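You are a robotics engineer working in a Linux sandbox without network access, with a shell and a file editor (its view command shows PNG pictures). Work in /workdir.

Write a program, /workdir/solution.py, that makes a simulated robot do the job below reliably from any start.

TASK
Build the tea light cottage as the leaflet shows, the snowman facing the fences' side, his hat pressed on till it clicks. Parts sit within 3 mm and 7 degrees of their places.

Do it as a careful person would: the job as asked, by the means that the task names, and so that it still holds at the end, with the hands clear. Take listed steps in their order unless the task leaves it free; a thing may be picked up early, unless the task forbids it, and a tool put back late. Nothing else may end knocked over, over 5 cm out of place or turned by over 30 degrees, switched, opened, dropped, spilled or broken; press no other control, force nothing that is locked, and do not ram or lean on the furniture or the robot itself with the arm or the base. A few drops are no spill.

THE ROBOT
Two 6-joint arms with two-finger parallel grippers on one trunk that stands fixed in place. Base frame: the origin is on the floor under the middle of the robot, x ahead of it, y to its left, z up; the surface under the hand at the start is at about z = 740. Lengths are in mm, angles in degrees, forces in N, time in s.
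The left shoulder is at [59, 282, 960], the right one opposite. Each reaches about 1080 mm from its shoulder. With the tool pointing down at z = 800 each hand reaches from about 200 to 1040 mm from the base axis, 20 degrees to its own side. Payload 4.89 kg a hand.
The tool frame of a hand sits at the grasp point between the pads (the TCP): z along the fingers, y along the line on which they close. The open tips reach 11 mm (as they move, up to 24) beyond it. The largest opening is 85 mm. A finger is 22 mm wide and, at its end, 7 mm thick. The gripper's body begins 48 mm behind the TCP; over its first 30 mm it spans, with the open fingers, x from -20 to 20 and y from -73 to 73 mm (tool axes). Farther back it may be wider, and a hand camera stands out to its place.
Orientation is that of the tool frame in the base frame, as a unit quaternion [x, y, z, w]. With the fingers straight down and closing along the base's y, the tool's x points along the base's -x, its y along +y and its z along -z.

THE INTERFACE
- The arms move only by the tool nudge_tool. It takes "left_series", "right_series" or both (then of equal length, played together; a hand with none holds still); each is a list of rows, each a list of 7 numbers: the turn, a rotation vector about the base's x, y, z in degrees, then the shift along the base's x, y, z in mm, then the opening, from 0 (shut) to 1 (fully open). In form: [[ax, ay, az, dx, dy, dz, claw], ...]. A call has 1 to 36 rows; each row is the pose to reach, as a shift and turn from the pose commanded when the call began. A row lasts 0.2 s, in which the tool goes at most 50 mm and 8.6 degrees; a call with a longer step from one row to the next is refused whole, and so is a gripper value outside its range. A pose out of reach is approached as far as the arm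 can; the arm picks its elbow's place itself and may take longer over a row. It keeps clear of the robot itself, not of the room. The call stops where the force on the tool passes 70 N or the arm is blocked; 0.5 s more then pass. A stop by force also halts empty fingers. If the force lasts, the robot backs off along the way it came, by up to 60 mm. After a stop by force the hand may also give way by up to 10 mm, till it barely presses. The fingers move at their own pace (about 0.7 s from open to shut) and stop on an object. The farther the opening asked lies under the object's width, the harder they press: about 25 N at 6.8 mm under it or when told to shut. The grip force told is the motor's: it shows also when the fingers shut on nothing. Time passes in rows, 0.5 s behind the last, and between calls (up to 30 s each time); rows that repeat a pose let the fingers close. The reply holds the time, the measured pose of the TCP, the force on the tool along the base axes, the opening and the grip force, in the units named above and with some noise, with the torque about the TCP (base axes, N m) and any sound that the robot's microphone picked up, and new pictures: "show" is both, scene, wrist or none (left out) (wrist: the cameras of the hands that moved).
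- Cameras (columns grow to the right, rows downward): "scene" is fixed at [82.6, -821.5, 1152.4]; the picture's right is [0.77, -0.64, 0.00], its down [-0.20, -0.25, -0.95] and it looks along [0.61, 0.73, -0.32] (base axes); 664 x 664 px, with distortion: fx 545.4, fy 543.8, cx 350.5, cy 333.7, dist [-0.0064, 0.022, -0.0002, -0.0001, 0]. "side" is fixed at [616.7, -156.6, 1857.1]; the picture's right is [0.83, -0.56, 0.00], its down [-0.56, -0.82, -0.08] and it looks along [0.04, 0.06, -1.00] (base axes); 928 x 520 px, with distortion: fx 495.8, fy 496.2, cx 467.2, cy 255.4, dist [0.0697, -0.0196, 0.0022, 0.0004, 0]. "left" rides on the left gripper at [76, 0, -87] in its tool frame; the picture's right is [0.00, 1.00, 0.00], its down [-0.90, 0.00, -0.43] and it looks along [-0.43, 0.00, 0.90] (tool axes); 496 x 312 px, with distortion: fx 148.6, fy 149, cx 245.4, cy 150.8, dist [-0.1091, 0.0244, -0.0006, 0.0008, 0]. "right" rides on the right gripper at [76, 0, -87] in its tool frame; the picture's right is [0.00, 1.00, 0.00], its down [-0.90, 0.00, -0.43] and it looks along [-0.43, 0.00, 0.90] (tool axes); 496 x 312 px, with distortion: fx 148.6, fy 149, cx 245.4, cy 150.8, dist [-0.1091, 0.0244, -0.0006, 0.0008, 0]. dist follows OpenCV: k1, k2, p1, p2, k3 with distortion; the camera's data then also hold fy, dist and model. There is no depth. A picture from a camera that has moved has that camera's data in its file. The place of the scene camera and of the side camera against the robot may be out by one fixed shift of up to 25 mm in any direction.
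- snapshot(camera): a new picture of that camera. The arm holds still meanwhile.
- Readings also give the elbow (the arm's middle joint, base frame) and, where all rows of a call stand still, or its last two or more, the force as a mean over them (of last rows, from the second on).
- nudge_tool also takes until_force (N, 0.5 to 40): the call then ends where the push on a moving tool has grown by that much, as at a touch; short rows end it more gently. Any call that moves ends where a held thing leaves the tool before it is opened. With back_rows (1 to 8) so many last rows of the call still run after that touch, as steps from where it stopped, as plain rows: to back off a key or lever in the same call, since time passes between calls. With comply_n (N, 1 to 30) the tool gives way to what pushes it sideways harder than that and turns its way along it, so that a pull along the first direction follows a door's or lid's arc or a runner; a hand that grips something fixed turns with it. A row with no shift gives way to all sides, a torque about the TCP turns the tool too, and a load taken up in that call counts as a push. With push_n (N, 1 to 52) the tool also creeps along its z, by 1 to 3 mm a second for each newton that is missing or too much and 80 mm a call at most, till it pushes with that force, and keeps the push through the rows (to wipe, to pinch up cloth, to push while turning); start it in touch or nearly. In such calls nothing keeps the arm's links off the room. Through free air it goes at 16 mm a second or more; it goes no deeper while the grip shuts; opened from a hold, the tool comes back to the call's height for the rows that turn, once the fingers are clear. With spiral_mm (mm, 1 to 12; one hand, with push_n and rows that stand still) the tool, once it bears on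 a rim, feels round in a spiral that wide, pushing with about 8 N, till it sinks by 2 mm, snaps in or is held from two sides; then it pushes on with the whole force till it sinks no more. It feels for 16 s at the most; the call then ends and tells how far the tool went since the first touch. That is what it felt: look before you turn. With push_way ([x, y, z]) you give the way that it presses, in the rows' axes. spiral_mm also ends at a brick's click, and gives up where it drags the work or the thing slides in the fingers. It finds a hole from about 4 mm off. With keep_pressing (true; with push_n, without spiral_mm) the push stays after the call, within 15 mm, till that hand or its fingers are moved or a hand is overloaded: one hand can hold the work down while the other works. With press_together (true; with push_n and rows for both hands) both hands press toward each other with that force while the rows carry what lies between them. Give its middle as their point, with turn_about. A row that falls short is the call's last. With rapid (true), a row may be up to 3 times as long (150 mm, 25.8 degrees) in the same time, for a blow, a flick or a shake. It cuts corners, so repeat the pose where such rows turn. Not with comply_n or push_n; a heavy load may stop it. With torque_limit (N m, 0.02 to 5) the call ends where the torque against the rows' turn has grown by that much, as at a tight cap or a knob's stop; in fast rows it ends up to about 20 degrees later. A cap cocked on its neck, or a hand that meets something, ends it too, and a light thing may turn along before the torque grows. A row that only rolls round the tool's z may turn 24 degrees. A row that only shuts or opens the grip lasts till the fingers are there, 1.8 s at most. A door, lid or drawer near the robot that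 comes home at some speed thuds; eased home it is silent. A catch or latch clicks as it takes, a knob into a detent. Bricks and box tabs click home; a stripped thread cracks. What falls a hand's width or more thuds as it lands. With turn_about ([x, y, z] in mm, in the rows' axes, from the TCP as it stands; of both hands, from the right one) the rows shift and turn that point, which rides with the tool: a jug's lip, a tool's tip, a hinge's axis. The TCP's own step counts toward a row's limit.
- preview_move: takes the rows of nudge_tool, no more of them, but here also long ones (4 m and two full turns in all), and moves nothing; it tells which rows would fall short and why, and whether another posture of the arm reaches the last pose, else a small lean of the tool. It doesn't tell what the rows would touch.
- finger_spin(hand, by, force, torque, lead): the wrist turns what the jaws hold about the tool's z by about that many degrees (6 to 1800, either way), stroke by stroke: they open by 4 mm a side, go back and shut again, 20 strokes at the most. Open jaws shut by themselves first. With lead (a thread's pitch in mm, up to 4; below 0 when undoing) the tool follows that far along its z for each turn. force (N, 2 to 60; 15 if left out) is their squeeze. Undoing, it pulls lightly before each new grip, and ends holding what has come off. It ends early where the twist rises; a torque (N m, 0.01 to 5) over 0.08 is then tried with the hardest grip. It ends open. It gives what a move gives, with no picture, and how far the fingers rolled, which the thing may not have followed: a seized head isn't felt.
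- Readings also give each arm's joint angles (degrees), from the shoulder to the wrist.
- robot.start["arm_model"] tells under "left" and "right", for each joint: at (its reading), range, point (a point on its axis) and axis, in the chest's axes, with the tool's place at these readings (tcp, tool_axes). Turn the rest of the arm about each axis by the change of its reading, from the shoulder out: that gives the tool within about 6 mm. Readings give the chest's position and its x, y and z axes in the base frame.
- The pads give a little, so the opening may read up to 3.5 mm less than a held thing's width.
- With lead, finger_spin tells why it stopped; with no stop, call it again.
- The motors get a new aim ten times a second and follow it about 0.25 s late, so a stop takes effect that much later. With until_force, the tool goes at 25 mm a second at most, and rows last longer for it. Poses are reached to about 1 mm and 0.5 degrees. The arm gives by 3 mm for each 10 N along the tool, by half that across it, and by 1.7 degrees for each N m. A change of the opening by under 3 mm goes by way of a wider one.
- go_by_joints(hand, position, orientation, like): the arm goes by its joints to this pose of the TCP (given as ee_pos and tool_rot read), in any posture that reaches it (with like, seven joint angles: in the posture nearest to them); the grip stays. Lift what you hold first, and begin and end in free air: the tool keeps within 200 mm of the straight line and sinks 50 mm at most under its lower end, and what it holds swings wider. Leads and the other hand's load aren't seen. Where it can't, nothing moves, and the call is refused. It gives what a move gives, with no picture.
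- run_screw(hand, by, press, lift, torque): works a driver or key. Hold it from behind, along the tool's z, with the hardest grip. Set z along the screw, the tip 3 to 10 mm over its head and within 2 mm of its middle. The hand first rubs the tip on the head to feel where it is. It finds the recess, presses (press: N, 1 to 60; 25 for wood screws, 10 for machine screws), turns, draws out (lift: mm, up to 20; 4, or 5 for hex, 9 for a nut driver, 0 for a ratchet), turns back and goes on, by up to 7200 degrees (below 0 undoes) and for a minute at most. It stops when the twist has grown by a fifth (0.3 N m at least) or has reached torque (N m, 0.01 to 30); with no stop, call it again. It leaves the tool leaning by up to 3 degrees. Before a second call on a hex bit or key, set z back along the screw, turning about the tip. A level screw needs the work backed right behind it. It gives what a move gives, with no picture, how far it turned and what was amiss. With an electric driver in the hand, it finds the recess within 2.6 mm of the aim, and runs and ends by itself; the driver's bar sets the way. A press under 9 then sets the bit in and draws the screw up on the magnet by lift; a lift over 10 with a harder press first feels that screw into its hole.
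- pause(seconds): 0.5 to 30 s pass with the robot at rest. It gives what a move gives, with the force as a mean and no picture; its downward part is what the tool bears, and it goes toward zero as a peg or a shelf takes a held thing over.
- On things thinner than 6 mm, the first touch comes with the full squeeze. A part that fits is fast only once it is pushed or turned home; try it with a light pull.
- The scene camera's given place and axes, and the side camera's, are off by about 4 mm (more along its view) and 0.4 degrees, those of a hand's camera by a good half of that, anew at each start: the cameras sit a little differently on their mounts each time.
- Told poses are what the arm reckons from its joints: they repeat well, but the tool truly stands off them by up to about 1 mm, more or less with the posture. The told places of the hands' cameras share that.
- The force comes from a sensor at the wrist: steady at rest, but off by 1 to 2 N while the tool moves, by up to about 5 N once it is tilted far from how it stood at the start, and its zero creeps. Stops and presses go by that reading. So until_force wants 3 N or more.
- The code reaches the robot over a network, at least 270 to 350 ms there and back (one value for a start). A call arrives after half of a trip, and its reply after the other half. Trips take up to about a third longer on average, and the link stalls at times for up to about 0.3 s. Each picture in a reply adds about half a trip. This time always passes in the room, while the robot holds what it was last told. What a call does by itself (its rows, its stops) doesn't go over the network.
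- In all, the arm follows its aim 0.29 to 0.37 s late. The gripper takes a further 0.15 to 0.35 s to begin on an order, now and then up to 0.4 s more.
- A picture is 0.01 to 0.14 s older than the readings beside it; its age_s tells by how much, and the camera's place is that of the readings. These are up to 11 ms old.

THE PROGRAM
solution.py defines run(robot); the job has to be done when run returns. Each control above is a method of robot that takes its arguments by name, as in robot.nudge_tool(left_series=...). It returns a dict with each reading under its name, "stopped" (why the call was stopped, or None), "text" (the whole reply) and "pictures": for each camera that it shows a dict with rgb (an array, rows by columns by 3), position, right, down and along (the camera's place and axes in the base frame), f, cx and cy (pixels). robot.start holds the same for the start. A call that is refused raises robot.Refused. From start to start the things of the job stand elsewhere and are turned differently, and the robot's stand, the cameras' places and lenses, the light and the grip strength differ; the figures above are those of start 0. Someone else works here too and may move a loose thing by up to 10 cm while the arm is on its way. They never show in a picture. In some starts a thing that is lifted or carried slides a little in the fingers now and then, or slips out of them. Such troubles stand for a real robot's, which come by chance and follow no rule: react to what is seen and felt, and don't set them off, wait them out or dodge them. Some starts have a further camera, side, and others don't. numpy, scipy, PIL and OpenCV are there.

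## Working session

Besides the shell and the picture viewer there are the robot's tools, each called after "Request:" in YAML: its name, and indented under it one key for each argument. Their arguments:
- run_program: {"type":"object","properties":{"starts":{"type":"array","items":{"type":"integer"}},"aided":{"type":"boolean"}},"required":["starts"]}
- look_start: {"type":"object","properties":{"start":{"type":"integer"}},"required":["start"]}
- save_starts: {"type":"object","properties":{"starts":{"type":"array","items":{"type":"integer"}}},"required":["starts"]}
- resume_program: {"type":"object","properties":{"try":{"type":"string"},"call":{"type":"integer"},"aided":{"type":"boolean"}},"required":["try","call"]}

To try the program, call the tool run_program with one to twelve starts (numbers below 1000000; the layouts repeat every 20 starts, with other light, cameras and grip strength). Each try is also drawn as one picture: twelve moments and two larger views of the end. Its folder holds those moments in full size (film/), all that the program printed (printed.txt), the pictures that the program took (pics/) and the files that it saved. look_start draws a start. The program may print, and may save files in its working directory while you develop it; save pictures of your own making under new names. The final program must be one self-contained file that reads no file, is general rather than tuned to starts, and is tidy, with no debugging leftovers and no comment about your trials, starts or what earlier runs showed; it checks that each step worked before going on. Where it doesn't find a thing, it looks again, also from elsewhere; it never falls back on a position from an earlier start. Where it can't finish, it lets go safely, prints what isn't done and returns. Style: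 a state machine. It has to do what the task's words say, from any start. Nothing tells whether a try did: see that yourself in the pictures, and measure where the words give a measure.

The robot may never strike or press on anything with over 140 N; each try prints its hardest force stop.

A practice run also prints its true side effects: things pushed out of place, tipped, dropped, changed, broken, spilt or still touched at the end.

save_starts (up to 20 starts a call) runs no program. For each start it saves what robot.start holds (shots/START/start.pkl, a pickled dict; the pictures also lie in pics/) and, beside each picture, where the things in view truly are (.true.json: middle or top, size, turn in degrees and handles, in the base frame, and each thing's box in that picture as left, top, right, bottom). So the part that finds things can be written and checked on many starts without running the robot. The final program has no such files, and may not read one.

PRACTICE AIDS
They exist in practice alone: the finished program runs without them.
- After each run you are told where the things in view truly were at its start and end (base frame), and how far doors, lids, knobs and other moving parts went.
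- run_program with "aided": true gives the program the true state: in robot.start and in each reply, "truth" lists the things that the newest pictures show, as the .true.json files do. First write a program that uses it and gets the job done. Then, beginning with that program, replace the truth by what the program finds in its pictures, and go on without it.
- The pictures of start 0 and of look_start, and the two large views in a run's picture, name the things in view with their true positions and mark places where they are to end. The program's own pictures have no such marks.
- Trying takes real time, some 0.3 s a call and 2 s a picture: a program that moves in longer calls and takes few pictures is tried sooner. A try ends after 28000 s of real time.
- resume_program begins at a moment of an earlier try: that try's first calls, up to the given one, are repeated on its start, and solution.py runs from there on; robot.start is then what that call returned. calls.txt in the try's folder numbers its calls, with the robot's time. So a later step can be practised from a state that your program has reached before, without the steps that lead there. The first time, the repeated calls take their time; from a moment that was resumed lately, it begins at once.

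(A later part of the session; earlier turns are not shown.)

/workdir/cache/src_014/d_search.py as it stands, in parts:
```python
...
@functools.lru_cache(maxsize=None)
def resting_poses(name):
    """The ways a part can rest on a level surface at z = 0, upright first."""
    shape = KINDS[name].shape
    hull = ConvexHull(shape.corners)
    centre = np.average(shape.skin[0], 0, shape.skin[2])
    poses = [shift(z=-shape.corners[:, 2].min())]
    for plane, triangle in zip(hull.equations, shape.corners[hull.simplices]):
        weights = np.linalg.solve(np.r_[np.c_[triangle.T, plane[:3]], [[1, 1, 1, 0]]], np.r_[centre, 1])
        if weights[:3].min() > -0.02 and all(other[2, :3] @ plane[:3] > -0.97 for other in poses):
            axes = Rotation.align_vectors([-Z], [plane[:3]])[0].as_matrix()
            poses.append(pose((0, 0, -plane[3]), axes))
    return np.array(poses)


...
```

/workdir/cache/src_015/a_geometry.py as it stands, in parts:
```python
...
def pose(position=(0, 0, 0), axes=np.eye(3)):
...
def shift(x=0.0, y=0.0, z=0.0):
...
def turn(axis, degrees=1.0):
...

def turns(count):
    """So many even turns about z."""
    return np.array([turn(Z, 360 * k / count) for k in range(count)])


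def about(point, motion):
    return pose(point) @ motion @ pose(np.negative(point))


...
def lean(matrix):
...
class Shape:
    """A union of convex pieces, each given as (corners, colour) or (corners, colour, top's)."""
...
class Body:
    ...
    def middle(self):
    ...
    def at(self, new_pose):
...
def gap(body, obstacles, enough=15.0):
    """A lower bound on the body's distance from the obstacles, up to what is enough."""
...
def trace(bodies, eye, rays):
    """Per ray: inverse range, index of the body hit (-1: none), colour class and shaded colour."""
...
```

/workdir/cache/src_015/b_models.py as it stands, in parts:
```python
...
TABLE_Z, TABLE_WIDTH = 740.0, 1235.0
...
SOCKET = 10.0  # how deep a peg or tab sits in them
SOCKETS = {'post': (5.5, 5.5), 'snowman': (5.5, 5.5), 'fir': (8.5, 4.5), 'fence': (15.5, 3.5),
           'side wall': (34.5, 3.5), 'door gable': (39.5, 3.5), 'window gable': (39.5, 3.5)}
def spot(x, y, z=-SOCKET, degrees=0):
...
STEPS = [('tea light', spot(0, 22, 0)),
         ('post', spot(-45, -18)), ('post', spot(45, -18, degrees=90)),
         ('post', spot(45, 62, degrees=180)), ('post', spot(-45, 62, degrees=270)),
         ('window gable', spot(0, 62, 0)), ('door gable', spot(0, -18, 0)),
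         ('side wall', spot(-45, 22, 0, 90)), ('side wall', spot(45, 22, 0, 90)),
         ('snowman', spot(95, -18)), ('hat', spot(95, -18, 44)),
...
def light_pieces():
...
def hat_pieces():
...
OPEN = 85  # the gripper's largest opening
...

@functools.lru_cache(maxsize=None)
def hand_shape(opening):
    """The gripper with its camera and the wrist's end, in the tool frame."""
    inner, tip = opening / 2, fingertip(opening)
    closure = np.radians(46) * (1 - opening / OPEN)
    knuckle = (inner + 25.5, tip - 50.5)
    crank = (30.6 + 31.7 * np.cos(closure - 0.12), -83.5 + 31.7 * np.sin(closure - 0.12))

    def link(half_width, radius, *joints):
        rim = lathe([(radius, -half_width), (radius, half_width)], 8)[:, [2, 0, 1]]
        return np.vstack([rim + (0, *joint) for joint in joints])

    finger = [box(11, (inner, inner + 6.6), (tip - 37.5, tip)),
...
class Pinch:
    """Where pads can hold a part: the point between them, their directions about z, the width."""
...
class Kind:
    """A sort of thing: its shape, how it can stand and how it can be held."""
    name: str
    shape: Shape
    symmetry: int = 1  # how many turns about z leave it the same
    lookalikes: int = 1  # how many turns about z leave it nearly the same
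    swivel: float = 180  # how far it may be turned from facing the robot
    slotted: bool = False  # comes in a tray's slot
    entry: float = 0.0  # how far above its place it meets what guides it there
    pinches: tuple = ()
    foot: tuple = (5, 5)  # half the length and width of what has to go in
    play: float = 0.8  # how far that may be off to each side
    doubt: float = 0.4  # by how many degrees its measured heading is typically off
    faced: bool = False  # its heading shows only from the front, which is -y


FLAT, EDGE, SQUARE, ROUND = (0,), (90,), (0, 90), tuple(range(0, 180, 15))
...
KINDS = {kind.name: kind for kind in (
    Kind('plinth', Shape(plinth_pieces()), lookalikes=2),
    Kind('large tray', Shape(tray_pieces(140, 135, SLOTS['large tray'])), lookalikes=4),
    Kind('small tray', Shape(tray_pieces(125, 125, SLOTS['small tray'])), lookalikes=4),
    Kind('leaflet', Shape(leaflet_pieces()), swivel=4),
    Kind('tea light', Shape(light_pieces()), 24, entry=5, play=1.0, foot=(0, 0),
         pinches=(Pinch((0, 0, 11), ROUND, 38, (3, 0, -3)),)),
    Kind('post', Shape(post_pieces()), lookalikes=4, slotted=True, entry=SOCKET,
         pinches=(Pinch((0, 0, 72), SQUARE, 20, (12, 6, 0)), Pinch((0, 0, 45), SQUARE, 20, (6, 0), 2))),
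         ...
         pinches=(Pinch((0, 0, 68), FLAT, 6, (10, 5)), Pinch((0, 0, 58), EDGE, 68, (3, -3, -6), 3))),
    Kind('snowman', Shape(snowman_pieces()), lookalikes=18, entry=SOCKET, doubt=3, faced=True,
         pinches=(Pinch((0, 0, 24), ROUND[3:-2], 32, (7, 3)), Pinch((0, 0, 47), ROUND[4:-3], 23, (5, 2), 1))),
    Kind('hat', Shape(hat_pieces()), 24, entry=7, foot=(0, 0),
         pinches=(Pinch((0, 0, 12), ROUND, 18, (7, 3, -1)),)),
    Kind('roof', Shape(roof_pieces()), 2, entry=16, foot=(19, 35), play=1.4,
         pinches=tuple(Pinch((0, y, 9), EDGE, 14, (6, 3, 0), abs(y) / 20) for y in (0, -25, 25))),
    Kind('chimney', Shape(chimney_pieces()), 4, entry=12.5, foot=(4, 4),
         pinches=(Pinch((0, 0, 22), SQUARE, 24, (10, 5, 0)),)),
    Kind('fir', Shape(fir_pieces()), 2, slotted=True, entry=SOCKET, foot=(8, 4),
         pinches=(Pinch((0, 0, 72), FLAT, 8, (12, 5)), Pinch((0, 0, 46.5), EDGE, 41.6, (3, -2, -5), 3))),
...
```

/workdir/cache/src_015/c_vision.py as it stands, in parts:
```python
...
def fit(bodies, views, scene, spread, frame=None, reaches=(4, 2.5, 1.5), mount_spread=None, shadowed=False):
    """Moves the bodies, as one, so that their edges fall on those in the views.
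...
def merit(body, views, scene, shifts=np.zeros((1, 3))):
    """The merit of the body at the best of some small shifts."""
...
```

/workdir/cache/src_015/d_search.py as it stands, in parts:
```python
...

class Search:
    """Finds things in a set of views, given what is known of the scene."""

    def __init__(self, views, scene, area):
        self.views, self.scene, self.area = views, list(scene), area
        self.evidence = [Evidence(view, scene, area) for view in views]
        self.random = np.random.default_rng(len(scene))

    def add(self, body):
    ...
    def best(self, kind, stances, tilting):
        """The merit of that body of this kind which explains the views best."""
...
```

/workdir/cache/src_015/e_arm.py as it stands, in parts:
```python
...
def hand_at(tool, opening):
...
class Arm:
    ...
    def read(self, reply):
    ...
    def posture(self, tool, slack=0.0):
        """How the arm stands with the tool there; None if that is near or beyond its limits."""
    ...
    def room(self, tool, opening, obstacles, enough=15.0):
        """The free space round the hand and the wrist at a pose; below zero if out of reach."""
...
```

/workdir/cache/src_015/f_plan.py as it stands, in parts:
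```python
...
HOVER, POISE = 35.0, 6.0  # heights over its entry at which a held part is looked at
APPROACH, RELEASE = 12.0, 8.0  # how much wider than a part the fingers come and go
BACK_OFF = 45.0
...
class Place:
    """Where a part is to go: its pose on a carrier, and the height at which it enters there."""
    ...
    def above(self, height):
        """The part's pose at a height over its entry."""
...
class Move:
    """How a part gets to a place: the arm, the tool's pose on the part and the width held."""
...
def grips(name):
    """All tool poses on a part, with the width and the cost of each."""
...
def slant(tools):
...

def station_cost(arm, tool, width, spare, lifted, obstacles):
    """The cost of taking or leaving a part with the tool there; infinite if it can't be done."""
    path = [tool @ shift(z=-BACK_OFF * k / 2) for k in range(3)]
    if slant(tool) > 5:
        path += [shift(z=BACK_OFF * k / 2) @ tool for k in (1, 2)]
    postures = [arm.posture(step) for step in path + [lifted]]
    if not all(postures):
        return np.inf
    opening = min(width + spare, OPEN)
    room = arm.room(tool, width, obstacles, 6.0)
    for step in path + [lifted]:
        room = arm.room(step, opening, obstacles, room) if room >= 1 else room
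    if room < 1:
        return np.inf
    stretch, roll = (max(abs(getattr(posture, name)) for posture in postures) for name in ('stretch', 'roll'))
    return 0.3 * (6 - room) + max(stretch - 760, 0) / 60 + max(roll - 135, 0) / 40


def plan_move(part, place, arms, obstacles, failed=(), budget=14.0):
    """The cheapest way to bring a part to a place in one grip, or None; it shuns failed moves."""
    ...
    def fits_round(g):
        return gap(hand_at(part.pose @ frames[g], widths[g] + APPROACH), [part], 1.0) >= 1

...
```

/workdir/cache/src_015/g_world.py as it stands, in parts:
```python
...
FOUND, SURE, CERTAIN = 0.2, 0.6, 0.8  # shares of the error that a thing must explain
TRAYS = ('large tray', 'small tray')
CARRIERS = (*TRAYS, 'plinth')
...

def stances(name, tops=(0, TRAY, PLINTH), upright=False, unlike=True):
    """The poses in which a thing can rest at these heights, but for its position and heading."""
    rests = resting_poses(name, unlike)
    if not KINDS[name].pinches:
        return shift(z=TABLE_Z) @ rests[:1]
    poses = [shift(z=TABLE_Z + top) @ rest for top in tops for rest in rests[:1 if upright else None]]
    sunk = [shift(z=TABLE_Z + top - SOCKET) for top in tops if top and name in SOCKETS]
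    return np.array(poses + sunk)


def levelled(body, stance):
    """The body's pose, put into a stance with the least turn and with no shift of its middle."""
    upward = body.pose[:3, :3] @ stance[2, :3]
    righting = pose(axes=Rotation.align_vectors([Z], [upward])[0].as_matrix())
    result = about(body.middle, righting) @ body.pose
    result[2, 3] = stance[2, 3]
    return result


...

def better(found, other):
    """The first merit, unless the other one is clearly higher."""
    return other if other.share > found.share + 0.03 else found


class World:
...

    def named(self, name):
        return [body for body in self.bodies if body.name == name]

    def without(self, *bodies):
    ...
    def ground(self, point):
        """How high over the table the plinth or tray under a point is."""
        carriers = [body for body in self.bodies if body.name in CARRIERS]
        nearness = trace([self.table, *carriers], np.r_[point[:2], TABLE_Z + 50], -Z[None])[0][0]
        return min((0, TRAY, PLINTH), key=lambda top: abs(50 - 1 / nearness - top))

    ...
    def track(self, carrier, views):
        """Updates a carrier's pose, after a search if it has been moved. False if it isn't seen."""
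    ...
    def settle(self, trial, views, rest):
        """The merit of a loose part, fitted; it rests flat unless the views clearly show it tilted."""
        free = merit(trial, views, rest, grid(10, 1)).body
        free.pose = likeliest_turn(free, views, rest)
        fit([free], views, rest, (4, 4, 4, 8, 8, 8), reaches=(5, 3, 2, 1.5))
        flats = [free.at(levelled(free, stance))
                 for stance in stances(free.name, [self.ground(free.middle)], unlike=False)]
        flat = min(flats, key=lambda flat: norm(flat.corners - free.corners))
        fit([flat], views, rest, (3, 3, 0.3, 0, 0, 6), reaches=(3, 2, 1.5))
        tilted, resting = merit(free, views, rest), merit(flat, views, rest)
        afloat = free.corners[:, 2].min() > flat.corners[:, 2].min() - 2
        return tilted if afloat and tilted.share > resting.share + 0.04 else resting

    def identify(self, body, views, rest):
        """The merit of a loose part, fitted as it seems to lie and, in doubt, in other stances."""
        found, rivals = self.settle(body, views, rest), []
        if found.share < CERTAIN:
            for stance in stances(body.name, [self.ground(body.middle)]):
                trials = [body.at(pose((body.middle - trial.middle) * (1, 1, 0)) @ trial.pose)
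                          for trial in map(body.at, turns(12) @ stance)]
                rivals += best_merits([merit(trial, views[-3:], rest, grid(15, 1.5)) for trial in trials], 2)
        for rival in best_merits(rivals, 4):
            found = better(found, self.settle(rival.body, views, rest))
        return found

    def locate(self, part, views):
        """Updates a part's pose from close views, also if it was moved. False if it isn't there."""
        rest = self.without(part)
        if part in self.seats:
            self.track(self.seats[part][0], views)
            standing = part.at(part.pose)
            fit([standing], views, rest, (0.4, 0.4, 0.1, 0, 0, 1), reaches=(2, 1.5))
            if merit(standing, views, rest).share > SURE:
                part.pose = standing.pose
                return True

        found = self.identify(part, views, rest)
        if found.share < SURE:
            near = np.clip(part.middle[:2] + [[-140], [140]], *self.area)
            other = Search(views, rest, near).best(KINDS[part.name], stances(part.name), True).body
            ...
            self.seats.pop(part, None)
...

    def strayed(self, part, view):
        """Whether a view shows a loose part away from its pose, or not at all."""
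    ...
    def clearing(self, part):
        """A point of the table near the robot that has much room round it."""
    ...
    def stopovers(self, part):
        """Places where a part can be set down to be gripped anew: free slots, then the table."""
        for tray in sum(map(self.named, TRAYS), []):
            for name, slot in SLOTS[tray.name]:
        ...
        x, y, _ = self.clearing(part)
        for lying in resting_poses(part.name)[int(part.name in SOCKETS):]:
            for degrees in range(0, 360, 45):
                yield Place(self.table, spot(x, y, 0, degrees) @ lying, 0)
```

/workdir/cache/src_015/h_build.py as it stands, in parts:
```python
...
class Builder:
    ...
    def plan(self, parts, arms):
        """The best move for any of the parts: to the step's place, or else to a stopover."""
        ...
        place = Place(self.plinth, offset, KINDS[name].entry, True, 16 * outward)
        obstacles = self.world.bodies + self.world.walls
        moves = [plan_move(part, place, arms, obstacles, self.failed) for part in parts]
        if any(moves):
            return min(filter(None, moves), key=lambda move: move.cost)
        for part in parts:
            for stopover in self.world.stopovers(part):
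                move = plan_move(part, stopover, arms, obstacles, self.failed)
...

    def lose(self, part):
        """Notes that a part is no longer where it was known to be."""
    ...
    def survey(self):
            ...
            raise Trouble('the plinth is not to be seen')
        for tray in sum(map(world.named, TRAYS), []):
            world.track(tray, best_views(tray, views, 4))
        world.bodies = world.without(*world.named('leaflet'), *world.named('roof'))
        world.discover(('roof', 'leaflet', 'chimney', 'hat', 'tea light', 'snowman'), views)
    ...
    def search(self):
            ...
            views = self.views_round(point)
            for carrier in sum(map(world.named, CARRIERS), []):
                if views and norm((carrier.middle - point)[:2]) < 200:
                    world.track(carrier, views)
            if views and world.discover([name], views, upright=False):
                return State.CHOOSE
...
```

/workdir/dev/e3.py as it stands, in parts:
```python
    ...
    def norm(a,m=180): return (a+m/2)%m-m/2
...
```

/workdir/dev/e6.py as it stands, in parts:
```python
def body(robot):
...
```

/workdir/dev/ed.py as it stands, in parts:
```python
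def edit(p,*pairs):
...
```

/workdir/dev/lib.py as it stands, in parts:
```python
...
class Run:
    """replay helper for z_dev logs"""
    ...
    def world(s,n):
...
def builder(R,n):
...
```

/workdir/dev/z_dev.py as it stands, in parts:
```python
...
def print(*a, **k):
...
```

View /workdir/pics/a.png

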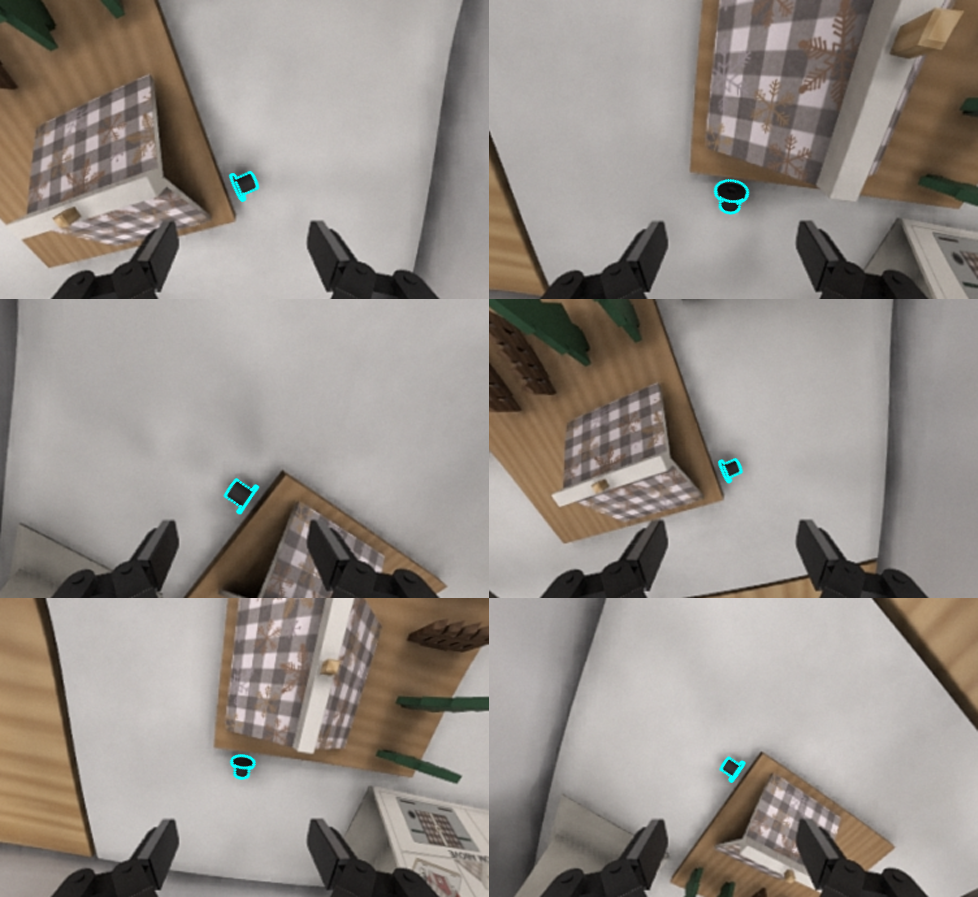

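```bash
cd /workdir/dev; cat > t59.py <<'E'
from lib import *
def why(B,part,arm,maxslant=62):
    frames,widths,costs=grips(part.name); takes=part.pose@frames; obst=B.world.without(part)+B.world.walls+[arm.parked_partner]
    from collections import Counter; C=Counter(); ok=[]
    for g in np.flatnonzero(slant(takes)<=maxslant):
        t=takes[g]
        if not arm.posture(t): C['reach']+=1; continue
        c=station_cost(arm,t,widths[g],APPROACH,shift(z=BACK_OFF)@t,obst)
        if c==np.inf:
            r=[b.name for b in obst if arm.room(t,widths[g]+APPROACH,[b],3)<1]; C['room '+','.join(r)]+=1; continue
        if gap(hand_at(t,widths[g]+APPROACH),[part],1.0)<1: C['fits']+=1; continue
        C['ok']+=1; ok.append((round(c+costs[g],1),int(slant(t))))
    print(dict(C),sorted(ok)[:12])
if __name__=='__main__':
    R=Run('015_start3'); B=builder(R,196)
    d=[x for x in R.states if x[0]==196][0][2]; hat=[Body(n,KINDS[n].shape,p) for n,p in d['bodies'] if n=='hat'][0]; B.world.bodies.append(hat)
    why(B,hat,B.arms[0])
    print(B.world.clearing(hat))
    R=Run('015_start19'); B=builder(R,242); ch=B.world.named('chimney')[0]; print(ch.middle,lean(ch.pose),B.world.area); why(B,ch,B.arms[0])
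    B=builder(R,247); ch=B.world.named('chimney')[0]; print(ch.middle,lean(ch.pose)); why(B,ch,B.arms[0])
    B=builder(R,268); d=[x for x in R.states if x[0]==268][0][2]; ch=[Body(n,KINDS[n].shape,p) for n,p in d['bodies'] if n=='chimney'][0]; print(ch.middle,lean(ch.pose)); why(B,ch,B.arms[0])
E
python3 t59.py; sed -n '/^c243 recover/,/^c272/p' ../runs/015_start19/dev.txt | cut -c1-190 | head -40
```

```text
{'room table,large tray,roof': 81, 'room large tray,roof': 2, 'room table,roof': 13, 'room roof': 7, 'fits': 10, 'reach': 217, 'room table': 14, 'room table,large tray': 18, 'room table,large tray,fence,fence,roof': 4, 'room table,large tray,fence,roof': 6} []
[ 440. -120.  740.]
[ 951.02 -256.52  752.44] 47.03696467081828 [[ 335.   -615.  ]
 [1125.53  620.  ]]
{'reach': 84, 'room table,large tray,fence,fir,fir': 3, 'room table,large tray,fence,fence,fir,fir': 1, 'room large tray,fence,fir,fir': 1, 'room fir,fir': 3, 'room table,fir,fir': 1, 'room fir': 3} []
[ 952.69 -255.59  751.17] 85.23635831348051
{'reach': 36, 'room table,large tray,fence,fence,fir': 2, 'room table,large tray,fence,fir': 1, 'room table,fir': 1, 'room fir': 2, 'room table': 1, 'ok': 4, 'room ': 1} [(np.float64(1.0), 4), (np.float64(1.0), 19), (np.float64(1.3), 19), (np.float64(1.5), 4)]
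[ 983.35 -256.94  754.78] 179.99999914622634
{'reach': 96, 'room table,large tray,fence,fence,fir,fir': 2, 'room table,large tray,fence,fence,fir': 1, 'room table,large tray,fir': 3, 'room table': 4, 'ok': 2} [(np.float64(1.6), 15), (np.float64(2.3), 30)]
c243 recover->CHOOSE 0s Step 13: there is no way to grip the chimney.
c243 choose->SEARCH 0s 
    best chimney sh0.93 g381 [ 938.3 -255.2  750. ] l85 2s
c247 search->CHOOSE 2s 
c247 choose->LOOK 0s === 12 chimney right cost 2.8 final False
    settle chimney sh0.93 [ 938.1 -254.9  750.4] 87 l85
    settle chimney sh0.94 [ 938.1 -254.9  750.3] 88 l85
c254 look->PICK 2s [ 938.1 -254.9  750.3] l85 [err [-0.4  0.5  0.5] yaw -0 tilt 85/85] slant 5 w24
    strayed False sh0.94
c259 pick->CARRY 0s w 24.0
    c260 [] z883.2 F[0.1, -0.5, -1.0] T[0.0, 0.02, 0.05] w0.0 stopped in row 7 (right hand): the held thing left the tool; the commanded pose is now the measured one 
c261 recover->SEARCH 0s Step 13: the chimney has slipped.
    best chimney sh0.81 g371 [ 986.4 -245.7  750. ] l85 2s
c264 search->CHOOSE 2s 
c264 choose->LOOK 0s === 12 chimney right cost 7.3 final True
    settle chimney sh0.77 [ 983.6 -245.8  754.3] 2 l82
    settle chimney sh0.89 [ 983.4 -256.9  769.3] 178 l180
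    settle chimney sh0.89 [ 983.3 -256.9  769.3] -92 l180
    settle chimney sh0.76 [ 983.  -267.5  750.4] 178 l85
    settle chimney sh0.77 [ 970.  -257.2  758.1] 91 l88
c268 recover->CHOOSE 0s Step 13: the chimney lies otherwise than it seemed.
c268 recover->CHOOSE 0s Step 13: there is no way to grip the chimney.
c268 choose->SEARCH 0s 
    best chimney sh0.80 g372 [ 984.6 -245.5  750. ] l85 1s
c272 search->CHOOSE 2s 
```

```bash
cd /workdir; sed -n '/^c320 choose/,/^c343/p' runs/015_start18/dev.txt | cut -c1-170 | head -24; echo; sed -n '/^c21 choose/,/^c3[0-9] look/p' runs/015_start14/dev.txt | cut -c1-170 | head -30;  echo; sed -n '/^c21 choose/,/^c3[0-9] look/p' runs/015_start17/dev.txt | cut -c1-170 | head -34
```

```text
c320 choose->LOOK 0s === 15 fence right cost 1.8 final True
    settle fence sh0.39 [ 548.9 -256.7  746.3] 88 l0
    settle fence sh0.42 [ 548.8 -257.5  800.9] -91 l180
    settle fence sh0.42 [ 548.7 -257.5  800.9] 89 l180
    settle fence sh0.39 [ 548.9 -256.7  746.3] 88 l0
    settle fence sh0.39 [ 548.9 -256.7  746.3] -92 l0
    best fence sh0.23 g12 [ 518.6 -253.8  759. ] l90 1s
    settle fence sh0.25 [ 518.2 -252.9  759. ] -97 l90
    settle fence sh0.25 [ 518.2 -252.9  759. ] -96 l90
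    settle fence sh0.19 [ 567.7 -260.3  759. ] 77 l90
    settle fence sh0.05 [ 542.5 -231.4  789. ] 157 l90
    settle fence sh-0.04 [ 537.  -230.9  788.9] -159 l90
c322 recover->CHOOSE 0s Step 16: the fence lies otherwise than it seemed.
c322 choose->LOOK 2s === 15 fence left cost 10.9 final False
    settle fence sh0.38 [ 549.4 -256.7  800.1] -90 l180
    settle fence sh0.55 [ 549.3 -256.6  745.6] 90 l0
    settle fence sh0.55 [ 549.3 -256.6  745.6] -90 l0
    settle fence sh0.38 [ 549.4 -256.7  800.1] -90 l180
    settle fence sh0.38 [ 549.4 -256.7  800. ] 90 l180
    best fence sh0.06 g5 [ 573.5 -263.5  759. ] l90 1s
    settle fence sh0.05 [ 575.7 -264.7  759.1] 75 l90
    settle fence sh0.50 [ 549.2 -256.5  745.4] 90 l0
    settle fence sh0.50 [ 549.2 -256.5  745.4] 90 l0
    settle fence sh0.50 [ 549.2 -256.5  745.4] -90 l0

c21 choose->LOOK 0s === 0 tea light right cost 2.1 final True
    settle tea light sh0.22 [ 778.9 -371.2  741. ] -35 l0
    settle tea light sh0.23 [ 778.8 -371.3  741. ] 26 l0
    settle tea light sh0.22 [ 778.8 -371.3  741. ] 120 l0
    settle tea light sh0.05 [ 785.  -363.5  764.1] 41 l135
    settle tea light sh0.08 [ 775.9 -370.4  764.5] 158 l135
    best tea light sh0.24 g16 [ 678.6 -482.8  758.9] l90 2s
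    settle tea light sh0.18 [ 677.4 -484.6  758.9] -145 l90
    settle tea light sh0.16 [ 689.8 -480.7  758.8] 169 l90
    settle tea light sh0.23 [ 679.2 -482.9  758.9] -146 l90
    settle tea light sh0.22 [ 686.  -493.2  740. ] -1 l0
    settle tea light sh0.22 [ 686.3 -493.1  740. ] 28 l0
    settle tea light sh-0.16 [ 778.8 -371.3  740.9] -33 l0
    settle tea light sh-0.14 [ 780.8 -369.2  764.6] 36 l135
    settle tea light sh-0.83 [ 765.9 -381.7  764.4] -76 l135
    settle tea light sh-0.95 [ 769.1 -374.2  774. ] -177 l180
    settle tea light sh-0.93 [ 769.2 -373.6  774. ] -157 l180
    best tea light sh0.17 g11 [ 810.9 -440.2  764.3] l135 3s
    settle tea light sh0.20 [ 812.5 -440.4  764.1] 51 l135
    settle tea light sh0.28 [ 812.  -447.1  741. ] -18 l0
    settle tea light sh0.29 [ 812.  -447.1  741. ] 69 l0
    settle tea light sh0.13 [ 815.4 -441.3  764.1] 25 l135
    settle tea light sh0.01 [ 809.8 -453.1  764.4] -175 l135
c27 recover->CHOOSE 0s Step 1: the tea light lies otherwise than it seemed.
c27 choose->LOOK 0s === 0 tea light right cost 2.4 final True
    settle tea light sh0.71 [ 812.2 -447.3  741.3] -10 l0
    settle tea light sh0.71 [ 812.2 -447.2  741.3] -2 l0
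    settle tea light sh0.71 [ 812.2 -447.2  741.3] 86 l0
    settle tea light sh0.27 [ 803.9 -442.2  764.3] 168 l135
    settle tea light sh0.25 [ 813.7 -450.5  764.7] -72 l135

c21 choose->LOOK 2s === 0 tea light right cost 3.1 final True
    settle tea light sh0.73 [ 504.6 -428.6  752.9] -118 l35
    settle tea light sh0.48 [ 504.8 -437.3  764. ] -155 l135
    settle tea light sh0.48 [ 504.7 -437.3  764.2] -36 l135
    settle tea light sh0.46 [ 509.6 -431.4  764.2] 9 l135
    settle tea light sh0.21 [ 502.  -432.5  773.6] 56 l180
    settle tea light sh-0.04 [ 504.6 -428.5  752.9] -116 l35
    settle tea light sh-0.14 [ 509.6 -431.4  764.1] 9 l135
    settle tea light sh-0.12 [ 509.9 -432.8  764. ] -4 l135
    settle tea light sh-0.25 [ 503.9 -433.9  740.1] 62 l0
    settle tea light sh-0.25 [ 504.  -433.8  740.1] 148 l0
    best tea light sh0.19 g17 [ 429.  -488.6  740. ] l0 2s
    settle tea light sh0.01 [ 429.1 -489.   740.6] 69 l0
    settle tea light sh0.02 [ 429.  -488.9  740.5] 34 l0
    settle tea light sh0.02 [ 429.1 -488.9  740.5] 123 l0
    settle tea light sh-0.02 [ 430.  -495.9  764.3] -115 l135
    settle tea light sh0.06 [ 438.4 -500.7  764.3] -19 l135
c27 recover->CHOOSE 0s Step 1: the tea light is not where it was.
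c27 choose->SEARCH 0s 
    best tea light sh0.62 g34 [ 429.6 -490.3  742.1] l1 1s
c31 search->CHOOSE 2s 
c31 choose->LOOK 0s === 0 tea light right cost 2.1 final True
    settle tea light sh0.71 [ 429.5 -490.1  741.6] -112 l0
    settle tea light sh0.71 [ 429.5 -490.   741.5] 19 l0
    settle tea light sh0.71 [ 429.5 -490.   741.5] 111 l0
    settle tea light sh0.23 [ 421.9 -469.2  763.7] -160 l93
    settle tea light sh0.22 [ 449.2 -497.6  761.5] 72 l92
    settle tea light sh0.73 [ 429.4 -490.   741.6] -120 l0
    settle tea light sh0.74 [ 429.5 -490.   741.6] 26 l0
    settle tea light sh0.74 [ 429.5 -490.   741.6] 118 l0
    settle tea light sh0.31 [ 418.8 -511.2  759.1] -29 l90
    settle tea light sh0.24 [ 413.6 -505.4  763.2] -47 l89
c37 look->PICK 9s [ 429.4 -490.   741.6] l0 [err [-0.6  0.   1.6] yaw -7 tilt 0/0] slant 0 w38
```

```bash
cd /workdir/dev && python3 - <<'E'
from ed import edit
edit('src/b_models.py',
 ('''    faced: bool = False  # its heading shows only from the front, which is -y
''','''    faced: bool = False  # its heading shows only from the front, which is -y
    falls: tuple = ((90, 0, 0),)  # about the turns after which it comes to rest when it falls over
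'''),
 ('''    Kind('tea light', Shape(light_pieces()), 24, entry=5, play=1.0, foot=(0, 0),
''','''    Kind('tea light', Shape(light_pieces()), 24, entry=5, play=1.0, foot=(0, 0),
         falls=((90, 0, 0), (135, 0, 0)),
'''),
 ('''lookalikes=18, entry=SOCKET, doubt=3, faced=True,
''','''lookalikes=18, entry=SOCKET, doubt=3, faced=True,
         falls=((0, 90, 0), (0, 101, 0)),
'''),
 ('''    Kind('hat', Shape(hat_pieces()), 24, entry=7, foot=(0, 0),
         pinches=(Pinch((0, 0, 12), ROUND, 18, (7, 3, -1)),)),
''','''    Kind('hat', Shape(hat_pieces()), 24, entry=7, foot=(0, 0), falls=((107, 0, 0), (180, 0, 0)),
         pinches=(Pinch((0, 0, 12), ROUND, 18, (7, 3, -1)), Pinch((0, 0, 16), ROUND, 18, (6, 2), 1),
                  Pinch((0, 0, 1), ROUND, 28, (7, 3), 4))),
'''),
 ('''entry=16, foot=(19, 35), play=1.4,
''','''entry=16, foot=(19, 35), play=1.4,
         falls=((90, 0, 0), (0, 129, 0)),
'''),
 ('''entry=12.5, foot=(4, 4),
         pinches=(Pinch((0, 0, 22), SQUARE, 24, (10, 5, 0)),)),''','''entry=12.5, foot=(4, 4),
         falls=((85, 0, 0), (180, 0, 0)),
         pinches=(Pinch((0, 0, 22), SQUARE, 24, (10, 5, 0)), Pinch((0, 0, 9), SQUARE, 20, (6, 2), 1.5))),'''),
)
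edit('src/d_search.py',
 (("@functools.lru_cache(maxsize=None)\ndef resting_poses","class Search:"),'''@functools.lru_cache(maxsize=None)
def resting_poses(name):
    """The ways a part can rest on a level surface at z = 0, upright first."""
    corners = KINDS[name].shape.corners
    planes, poses = ConvexHull(corners).equations, [shift(z=-corners[:, 2].min())]
    for fall in KINDS[name].falls:
        plane = planes[np.argmin(planes[:, :3] @ turn(fall)[2, :3])]
        poses.append(shift(z=-plane[3]) @ least_turn(plane[:3], -Z))
    return np.array(poses)


'''))
edit('src/a_geometry.py',('''def about(point, motion):''','''def least_turn(direction, wanted):
    return pose(axes=Rotation.align_vectors([wanted], [direction])[0].as_matrix())


def about(point, motion):'''))
edit('src/g_world.py',
 ("upright=False, unlike=True):","upright=False):"),("resting_poses(name, unlike)","resting_poses(name)"),
 ('''    upward = body.pose[:3, :3] @ stance[2, :3]
    righting = pose(axes=Rotation.align_vectors([Z], [upward])[0].as_matrix())
    result = about(body.middle, righting) @ body.pose
''','''    result = about(body.middle, least_turn(body.pose[:3, :3] @ stance[2, :3], Z)) @ body.pose
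'''),
 (("        flats = [free.at(levelled(free, stance))","        flat = min("),'''        kind = KINDS[free.name]
        flats = [free.at(levelled(free, stance @ roll)) for roll in turns(max(kind.symmetry, kind.lookalikes))
                 for stance in stances(free.name, [self.ground(free.middle)])]
'''),
 (("        afloat = ","    def identify("),'''        possible = gap(free, [self.table, *self.carriers()]) > -2.5
        return tilted if possible and tilted.share > resting.share + 0.04 else resting

'''),
 ('''        carriers = [body for body in self.bodies if body.name in CARRIERS]
        nearness = trace([self.table, *carriers],''','''        nearness = trace([self.table, *self.named(*CARRIERS)],'''),
 ("*self.carriers()","*self.named(*CARRIERS)"),
 ('''    def named(self, name):
        return [body for body in self.bodies if body.name == name]''','''    def named(self, *names):
        return [body for body in self.bodies if body.name in names]'''),
 ("sum(map(self.named, TRAYS), [])","self.named(*TRAYS)"),
 (("    def locate(","    def strayed("),'''    def find_near(self, part, views):
        """The merit of a loose part where it is expected or, failing that, round about."""
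        rest = self.without(part)
        found = self.identify(part, views, rest)
        if found.share < SURE:
            near = np.clip(part.middle[:2] + [[-140], [140]], *self.area)
            other = Search(views, rest, near).best(KINDS[part.name], stances(part.name), True).body
            far = norm(other.middle - found.body.middle) > 10
            found = better(found, (self.identify if far else self.settle)(other, views, rest))
        return found

    def locate(self, part, views):
        """Updates a part's pose from close views, also if it was moved. False if it isn't there."""
        if part in self.seats:
            self.track(self.seats[part][0], views)
            standing, rest = part.at(part.pose), self.without(part)
            fit([standing], views, rest, (0.4, 0.4, 0.1, 0, 0, 1), reaches=(2, 1.5))
            found = merit(standing, views, rest)
            if found.share < SURE:
                found = better(found, self.find_near(part, views), 0.15)
        else:
            found = self.find_near(part, views)
        if norm(found.body.middle - part.middle) > 5:
            self.seats.pop(part, None)
        part.pose = found.body.pose
        return found.share > FOUND

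'''),
 ('''def better(found, other):
    """The first merit, unless the other one is clearly higher."""
    return other if other.share > found.share + 0.03 else found''','''def better(found, other, margin=0.03):
    """The first merit, unless the other one is clearly higher."""
    return other if other.share > found.share + margin else found'''),
 ("        return tilted if possible and tilted.share > resting.share + 0.04 else resting","        return better(resting, tilted, 0.04) if possible else resting"),
 ('''        for lying in resting_poses(part.name)[int(part.name in SOCKETS):]:
            for degrees in range(0, 360, 45):
                yield Place(self.table, spot(x, y, 0, degrees) @ lying, 0)''',
  '''        rolls = turns(min(KINDS[part.name].lookalikes, 6))
        for lying in resting_poses(part.name)[int(part.name in SOCKETS):]:
            for roll, direction in itertools.product(rolls, turns(8)):
                yield Place(self.table, shift(x, y) @ direction @ lying @ roll, 0)'''),
)
edit('src/f_plan.py',
 ("        return gap(hand_at(part.pose @ frames[g], widths[g] + APPROACH), [part], 1.0) >= 1",
  "        return all(gap(hand_at(part.pose @ frames[g], widths[g] + spare), [part], 1.0) >= 1\n                   for spare in (APPROACH, 3.5))"))
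edit('src/h_build.py',
 ("sum(map(world.named, TRAYS), [])","world.named(*TRAYS)"),("sum(map(world.named, CARRIERS), [])","world.named(*CARRIERS)"),
 ("*world.named('leaflet'), *world.named('roof')","*world.named('leaflet', 'roof')"),
 (("        for part in parts:\n            for stopover in","    def lose("),'''        progress = None
        for part in parts:
            rest = self.world.without(part) + self.world.walls
            for stopover in self.world.stopovers(part):
                move = plan_move(part, stopover, arms, obstacles, self.failed)
                if move and plan_move(part.at(move.place.pose), place, self.arms, rest):
                    return move
                righter = lean(stopover.pose) < lean(part.pose) - 30
                if move and (righter or norm(part.at(stopover.pose).middle - part.middle) > 100):
                    progress = progress or move
        return progress

'''))
E
cat > t60.py <<'E'
"""planning over random stances"""
from t59 import *
from collections import Counter
def anytake(B,part):
    frames,widths,costs=grips(part.name); takes=part.pose@frames
    for arm in B.arms:
        obst=B.world.without(part)+B.world.walls+[arm.parked_partner]
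        for g in np.flatnonzero(slant(takes)<=62):
            t=takes[g]
            if arm.posture(t) and station_cost(arm,t,widths[g],APPROACH,shift(z=BACK_OFF)@t,obst)<np.inf and all(gap(hand_at(t,widths[g]+s),[part],1.0)>=1 for s in(12,3.5)): return True
    return False
def trial(R,step,k,rng):
    n=[n for n,s,d in R.states if s=='choose' and len(d['built'])==step][0]
    B=builder(R,n); W=B.world; B.built=[None]*step; name=STEPS[step][0]
    built=[W.bodies[i] for i in W.d['built']]
    part=[b for b in W.named(name) if b not in built][0]; W.seats.pop(part,None); rest=W.without(part,W.table)+W.walls
    for a in B.arms: a.aim=a.parking
    while True:
        x,y=rng.uniform(W.area[0]+40,np.minimum(W.area[1]-40,(960,520))); st=resting_poses(name)[k]@turns(KINDS[name].lookalikes)[rng.integers(KINDS[name].lookalikes)]
        part.pose=shift(x,y,TABLE_Z+W.ground((x,y))+.1)@turn(Z,rng.uniform(0,360))@st
        if gap(part,rest)>-0.1 and gap(part,[b for b in rest if b.name not in CARRIERS])>2: break
    start=part.pose; t=time.time()
    if not anytake(B,part): return 'N',start,0
    for m in range(1,6):
        mv=B.plan([part],B.arms)
        if not mv: return f'x{m}',start,time.time()-t
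        if mv.place.final: return str(m),start,time.time()-t
        part.pose=mv.place.pose
    return 'loop',start,time.time()-t
if __name__=='__main__':
    RS=[Run(n) for n in('015_start11','015_start17','015_start18','014_start15')]
    for R in RS:
        for kw,r in R.calls.values(): r['pictures']=None
    rng=np.random.default_rng(int(sys.argv[1])); N=int(sys.argv[2])
    for step in map(int,sys.argv[3:]):
        name=STEPS[step][0]
        for k,st in enumerate(resting_poses(name)):
            res=[trial(RS[i%4],step,k,rng) for i in range(N)]
            print(f'{name:12} l{lean(st):3.0f}',dict(sorted(Counter(r[0] for r in res).items())),f'max {max(r[2] for r in res):.0f}s',[(r[0],*r[1][:3,3].astype(int).tolist()) for r in res if not r[0].isdigit()][:5],flush=True)
E
export OMP_NUM_THREADS=1 OPENBLAS_NUM_THREADS=1; (timeout 560 python3 t60.py 0 12 0 2 5 7 11 > /tmp/a.txt 2>&1 & timeout 560 python3 t60.py 0 12 10 12 9 13 15 > /tmp/b.txt 2>&1; wait); cat /tmp/a.txt /tmp/b.txt
```

```text
tea light    l  0 {'1': 12} max 1s []
tea light    l 90 {'1': 4, '2': 8} max 9s []
tea light    l135 {'2': 11, 'N': 1} max 6s [('N', 486, 70, 764)]
post         l  0 {'1': 12} max 0s []
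post         l 90 {'1': 4, '2': 7, 'N': 1} max 1s [('N', 614, 252, 766)]
window gable l  0 {'1': 11, '2': 1} max 1s []
window gable l 90 {'2': 4, '3': 2, '4': 1, 'N': 4, 'loop': 1} max 5s [('N', 683, 472, 743), ('N', 554, -437, 759), ('loop', 836, -532, 743), ('N', 906, -325, 743), ('N', 849, 477, 743)]
side wall    l  0 {'1': 11, '2': 1} max 2s []
side wall    l 90 {'2': 2, '3': 4, 'N': 1, 'x1': 1, 'x2': 4} max 3s [('x2', 844, -276, 743), ('N', 388, -341, 743), ('x2', 785, -361, 743), ('x2', 359, 265, 743), ('x2', 788, -204, 743)]
roof         l  0 {'1': 12} max 0s []
roof         l 90 {'1': 9, 'N': 3} max 1s [('N', 851, -419, 802), ('N', 727, -609, 802), ('N', 378, 363, 802)]
roof         l129 {'N': 12} max 0s [('N', 392, 109, 761), ('N', 824, -449, 761), ('N', 531, 15, 761), ('N', 662, 351, 777), ('N', 555, -436, 777)]
hat          l  0 {'1': 12} max 1s []
hat          l107 {'1': 4, '2': 7, 'N': 1} max 13s [('N', 622, -21, 774)]
hat          l180 {'2': 11, '3': 1} max 64s []
chimney      l  0 {'1': 12} max 0s []
chimney      l 85 {'1': 6, '2': 2, 'N': 4} max 1s [('N', 726, 421, 750), ('N', 812, -150, 750), ('N', 938, 269, 750), ('N', 750, 311, 750)]
chimney      l180 {'2': 11, '3': 1} max 5s []
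snowman      l  0 {'1': 10, '2': 2} max 3s []
snowman      l 90 {'1': 5, '2': 6, 'N': 1} max 5s [('N', 735, -16, 776)]
snowman      l103 {'1': 1, '2': 6, 'N': 5} max 11s [('N', 875, -280, 762), ('N', 429, 487, 762), ('N', 718, -341, 778), ('N', 500, 32, 762), ('N', 362, -13, 762)]
fir          l  0 {'1': 12} max 0s []
fir          l 90 {'2': 7, '3': 3, 'N': 2} max 1s [('N', 453, 35, 744), ('N', 644, 470, 744)]
fence        l  0 {'1': 12} max 0s []
fence        l 90 {'1': 6, '2': 5, 'N': 1} max 1s [('N', 822, 395, 743)]
```

```bash
cd /workdir/dev && cat > t61.py <<'E'
from t60 import *
import t60
_any=anytake
def anytake2(B,part):
    t60.LAST=(B,part); return _any(B,part)
t60.anytake=anytake2
RS=[Run(n) for n in('015_start11','015_start17','015_start18','014_start15')]
rng=np.random.default_rng(1)
for step,k,N in ((7,1,10),(5,1,8),(12,1,10)):
    for i in range(N):
        r=trial(RS[i%4],step,k,rng); B,part=t60.LAST
        if not r[0].isdigit():
            print(part.name,r[0],r[1][:3,3],'now',part.middle,f'l{lean(part.pose):.0f}', 'up',part.pose[:3,2])
            if r[0]=='N':
                why(B,part,min(B.arms,key=lambda a:norm(a.shoulder-part.middle)))
            else:
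                frames,widths,costs=grips(part.name)
                for pl in [p for p in B.world.stopovers(part) if p.carrier is not B.world.table]:
                    C=Counter(); arm=B.arms[1]; obst=B.world.without(part)+B.world.walls+[arm.parked_partner]
                    for t,w in zip(pl.pose@frames,widths):
                        if w>60 and 40<slant(t)<62:
                            if not arm.posture(t): C['reach']+=1
                            elif station_cost(arm,t,w,RELEASE,pl.above(HOVER)@inv(pl.pose)@t,obst)==np.inf: C['room '+','.join(b.name for b in obst if arm.room(t,w+8,[b],3)<1)]+=1
                            else: C[f'ok{slant(t):.0f}']+=1
                    print('    slot',pl.pose[:3,3],dict(C))
E
export OMP_NUM_THREADS=1 OPENBLAS_NUM_THREADS=1; python3 t61.py 2>&1 | cut -c1-330
```

```text
side wall x2 [ 436.17 -280.39  743.1 ] now [400. -79. 743.] l90 up [ 0. -1.  0.]
    slot [597.16 373.42 746.35] {'ok60': 5, 'ok45': 6, 'room ': 1, 'reach': 12}
side wall x2 [ 486.16 -441.86  759.1 ] now [ 420. -119.  743.] l90 up [ 0. -1.  0.]
    slot [620.17 330.33 746.39] {'ok60': 6, 'ok45': 6, 'reach': 12}
side wall x2 [406.44 309.37 743.1 ] now [ 420. -119.  743.] l90 up [ 0. -1.  0.]
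    slot [620.17 330.33 746.39] {'ok60': 6, 'ok45': 6, 'reach': 12}
side wall x2 [827.94 386.04 743.1 ] now [400. -79. 743.] l90 up [ 0. -1.  0.]
    slot [597.16 373.42 746.35] {'ok60': 5, 'ok45': 6, 'room ': 1, 'reach': 12}
window gable N [ 919.34 -452.65  743.1 ] now [ 926.14 -392.03  743.1 ] l90 up [0.11 0.99 0.  ]
{'reach': 12, 'room table,leaflet,wall': 3, 'room leaflet,wall': 6, 'room wall': 17, 'room table,wall': 16} []
window gable loop [ 810.07 -496.95  743.1 ] now [ 400. -101.  743.] l90 up [ 0. -1.  0.]
    slot [671.79 375.63 746.02] {'ok60': 3, 'ok45': 6, 'room ': 1, 'room wall': 2, 'reach': 12}
chimney N [925.39 261.99 750.07] now [911.42 258.3  751.27] l85 up [-0.96 -0.25  0.08]
{'room table,leaflet': 9, 'room leaflet': 16, 'room leaflet,wall': 10, 'reach': 45} []
chimney N [441.39 506.51 750.07] now [426.96 505.76 751.27] l85 up [-1.   -0.05  0.08]
{'reach': 27, 'room table,wall': 11, 'room wall': 42} []
```

```bash
cd /workdir/dev && python3 - <<'E'
from ed import edit
s=open('/workdir/src/f_plan.py').read()
s=s[:s.index("def station_cost(")]+'''@functools.lru_cache(maxsize=None)
def fits_round(name, index):
    """Whether the hand, in this grip, touches the part with nothing but its pads."""
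    frames, widths, _ = grips(name)
    part = Body(name, KINDS[name].shape, pose())
    return all(gap(hand_at(frames[index], widths[index] + spare), [part], 1.0) >= 1 for spare in (APPROACH, 3.5))


class Planner:
    """Chooses the arm and the grip that bring a part to a place; it shuns the moves that failed."""

    def __init__(self, part, obstacles, arms, failed):
        self.part, self.arms, self.failed = part, arms, failed
        self.obstacles = [body for body in obstacles if body is not part]
        self.stations = {}

    def station_cost(self, arm, tool, width, spare, lift):
        """The cost of taking or leaving the part with the tool there; infinite if it can't be done."""
        path = [tool @ shift(z=-BACK_OFF * k / 2) for k in range(3)] + [lift @ tool]
        if slant(tool) > 5:
            path += [shift(z=BACK_OFF * k / 2) @ tool for k in (1, 2)]
        postures, obstacles = [arm.posture(step) for step in path], self.obstacles + [arm.parked_partner]
        room = arm.room(tool, width, obstacles, 6.0) if all(postures) else 0
        for step in path:
            room = arm.room(step, min(width + spare, OPEN), obstacles, room) if room >= 1 else room
        if room < 1:
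            return np.inf
        stretch = max(posture.stretch for posture in postures)
        roll = max(abs(posture.roll) for posture in postures)
        return 0.3 * (6 - room) + max(stretch - 760, 0) / 60 + max(roll - 135, 0) / 40

    def station(self, arm, tool, width, spare, lift):
        key = (arm.side, spare, (tool.round(1) + 0.0).tobytes())
        if key not in self.stations:
            self.stations[key] = self.station_cost(arm, tool, width, spare, lift)
        return self.stations[key]

    def rough_costs(self, start, place, arm):
        """The costs, obstacles aside, for each of the part's equal aspects and each grip."""
        frames, _, costs = grips(self.part.name)
        takes, leaves = start @ frames, (place.pose @ turns(KINDS[self.part.name].symmetry))[:, None] @ frames
        costs = costs + sum(np.where(slant(tools) < 62, (slant(tools) / 30) ** 1.5, np.inf)
                            + disparity(tools, before) / 20 for tools, before in ((takes, arm.aim), (leaves, takes)))
        costs += sum(norm(end[:3, 3] - arm.shoulder) for end in (start, place.pose)) / 1000
        for move in self.failed:
            costs += (move.arm is arm) * (0.4 + 0.8 * (disparity(frames, move.grip) < 0.2))
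        return costs

    def move(self, start, place, arms, budget=14.0):
        """The cheapest way from a pose to a place in one grip, or None."""
        name, best = self.part.name, None
        (frames, widths, _), aspects = grips(name), turns(KINDS[name].symmetry)
        rough = np.array([self.rough_costs(start, place, arm) for arm in arms])
        lifts = shift(z=BACK_OFF), place.above(HOVER) @ inv(place.pose)
        for a, t, g in zip(*np.unravel_index(np.argsort(rough, axis=None), rough.shape)):
            cost = rough[a, t, g]
            if cost >= budget:
                break
            cost += self.station(arms[a], start @ frames[g], widths[g], APPROACH, lifts[0])
            if cost < budget and fits_round(name, g):
                cost += self.station(arms[a], place.pose @ aspects[t] @ frames[g], widths[g], RELEASE, lifts[1])
                if cost < budget:
                    turned, budget = replace(place, offset=place.offset @ aspects[t]), cost
                    best = Move(self.part, turned, arms[a], frames[g], widths[g], cost)
        return best

    def detour(self, place, stopovers, arms):
        """The first move of a way to the place with the fewest stopovers, or None."""
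        @functools.lru_cache(maxsize=None)
        def leads_there(stopover, hops):
            onward = (other for other in stopovers if leads_there(other, hops - 1)) if hops else [place]
            return any(self.move(stopover.pose, other, self.arms) for other in onward)

        first_move = functools.lru_cache(maxsize=None)(lambda other: self.move(self.part.pose, other, arms))
        return next((first_move(stopover) for hops in range(3) for stopover in stopovers
                     if first_move(stopover) and leads_there(stopover, hops)), None)
'''
open('/workdir/src/f_plan.py','w').write(s)
edit('src/f_plan.py',('''@functools.lru_cache(maxsize=None)
def fits_round''','''def disparity(first, second):
    """How unlike two orientations are, from 0 to 4."""
    return 3 - (first[..., :3, :3] * second[..., :3, :3]).sum((-1, -2))


@functools.lru_cache(maxsize=None)
def fits_round'''))
edit('src/a_geometry.py',('''def turns(count):''','''@functools.lru_cache(maxsize=None)
def turns(count):'''))
edit('src/h_build.py',(("        obstacles = self.world.bodies + self.world.walls\n","    def lose("),'''        planners = [Planner(part, self.world.bodies + self.world.walls, self.arms, self.failed) for part in parts]
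        moves = [planner.move(planner.part.pose, place, arms) for planner in planners]
        if any(moves):
            return min(filter(None, moves), key=lambda move: move.cost)
        detours = (planner.detour(place, list(self.world.stopovers(planner.part)), arms) for planner in planners)
        return next(filter(None, detours), None)

'''))
edit('src/b_models.py',("Pinch((0, 0, 47), ROUND[4:-3], 23, (5, 2), 1))),","Pinch((0, 0, 47), ROUND[4:-3], 23, (5, 2), 1),\n                  Pinch((0, 0, 24), ROUND[:3] + ROUND[-2:], 34, (7, 3), 3))),"))
edit('dev/t59.py',("c=station_cost(arm,t,widths[g],APPROACH,shift(z=BACK_OFF)@t,obst)","c=Planner(part,obst,[],[]).station_cost(arm,t,widths[g],APPROACH,shift(z=BACK_OFF))"))
edit('dev/t60.py',("station_cost(arm,t,widths[g],APPROACH,shift(z=BACK_OFF)@t,obst)<np.inf and all(gap(hand_at(t,widths[g]+s),[part],1.0)>=1 for s in(12,3.5))","Planner(part,obst,[],[]).station_cost(arm,t,widths[g],APPROACH,shift(z=BACK_OFF))<np.inf and fits_round(part.name,g)"))
E
export OMP_NUM_THREADS=1 OPENBLAS_NUM_THREADS=1; (timeout 560 python3 t60.py 0 12 5 7 0 2 13 > /tmp/a.txt 2>&1 & timeout 560 python3 t60.py 0 12 10 12 9 15 > /tmp/b.txt 2>&1; wait); cat /tmp/a.txt /tmp/b.txt
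```

```text
window gable l  0 {'1': 12} max 0s []
window gable l 90 {'2': 6, '3': 5, 'N': 1} max 1s [('N', 896, 483, 743)]
side wall    l  0 {'1': 9, '2': 2, 'N': 1} max 1s [('N', 907, 430, 740)]
side wall    l 90 {'2': 3, '3': 8, 'N': 1} max 2s [('N', 429, 477, 743)]
tea light    l  0 {'1': 11, 'N': 1} max 2s [('N', 673, -407, 756)]
tea light    l 90 {'1': 3, '2': 9} max 8s []
tea light    l135 {'2': 12} max 9s []
post         l  0 {'1': 12} max 0s []
post         l 90 {'1': 5, '2': 7} max 0s []
fir          l  0 {'1': 11, '2': 1} max 1s []
fir          l 90 {'2': 6, '3': 4, 'N': 2} max 2s [('N', 644, 470, 744), ('N', 752, 351, 744)]
hat          l  0 {'1': 12} max 1s []
hat          l107 {'1': 4, '2': 7, 'N': 1} max 8s [('N', 622, -21, 774)]
hat          l180 {'2': 11, '3': 1} max 47s []
chimney      l  0 {'1': 12} max 1s []
chimney      l 85 {'1': 6, '2': 2, 'N': 4} max 1s [('N', 726, 421, 750), ('N', 812, -150, 750), ('N', 938, 269, 750), ('N', 750, 311, 750)]
chimney      l180 {'2': 11, '3': 1} max 3s []
snowman      l  0 {'1': 11, '2': 1} max 4s []
snowman      l 90 {'1': 5, '2': 6, 'N': 1} max 3s [('N', 735, -16, 776)]
snowman      l103 {'1': 1, '2': 11} max 9s []
fence        l  0 {'1': 12} max 0s []
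fence        l 90 {'1': 9, '2': 2, 'N': 1} max 1s [('N', 638, 465, 743)]
```

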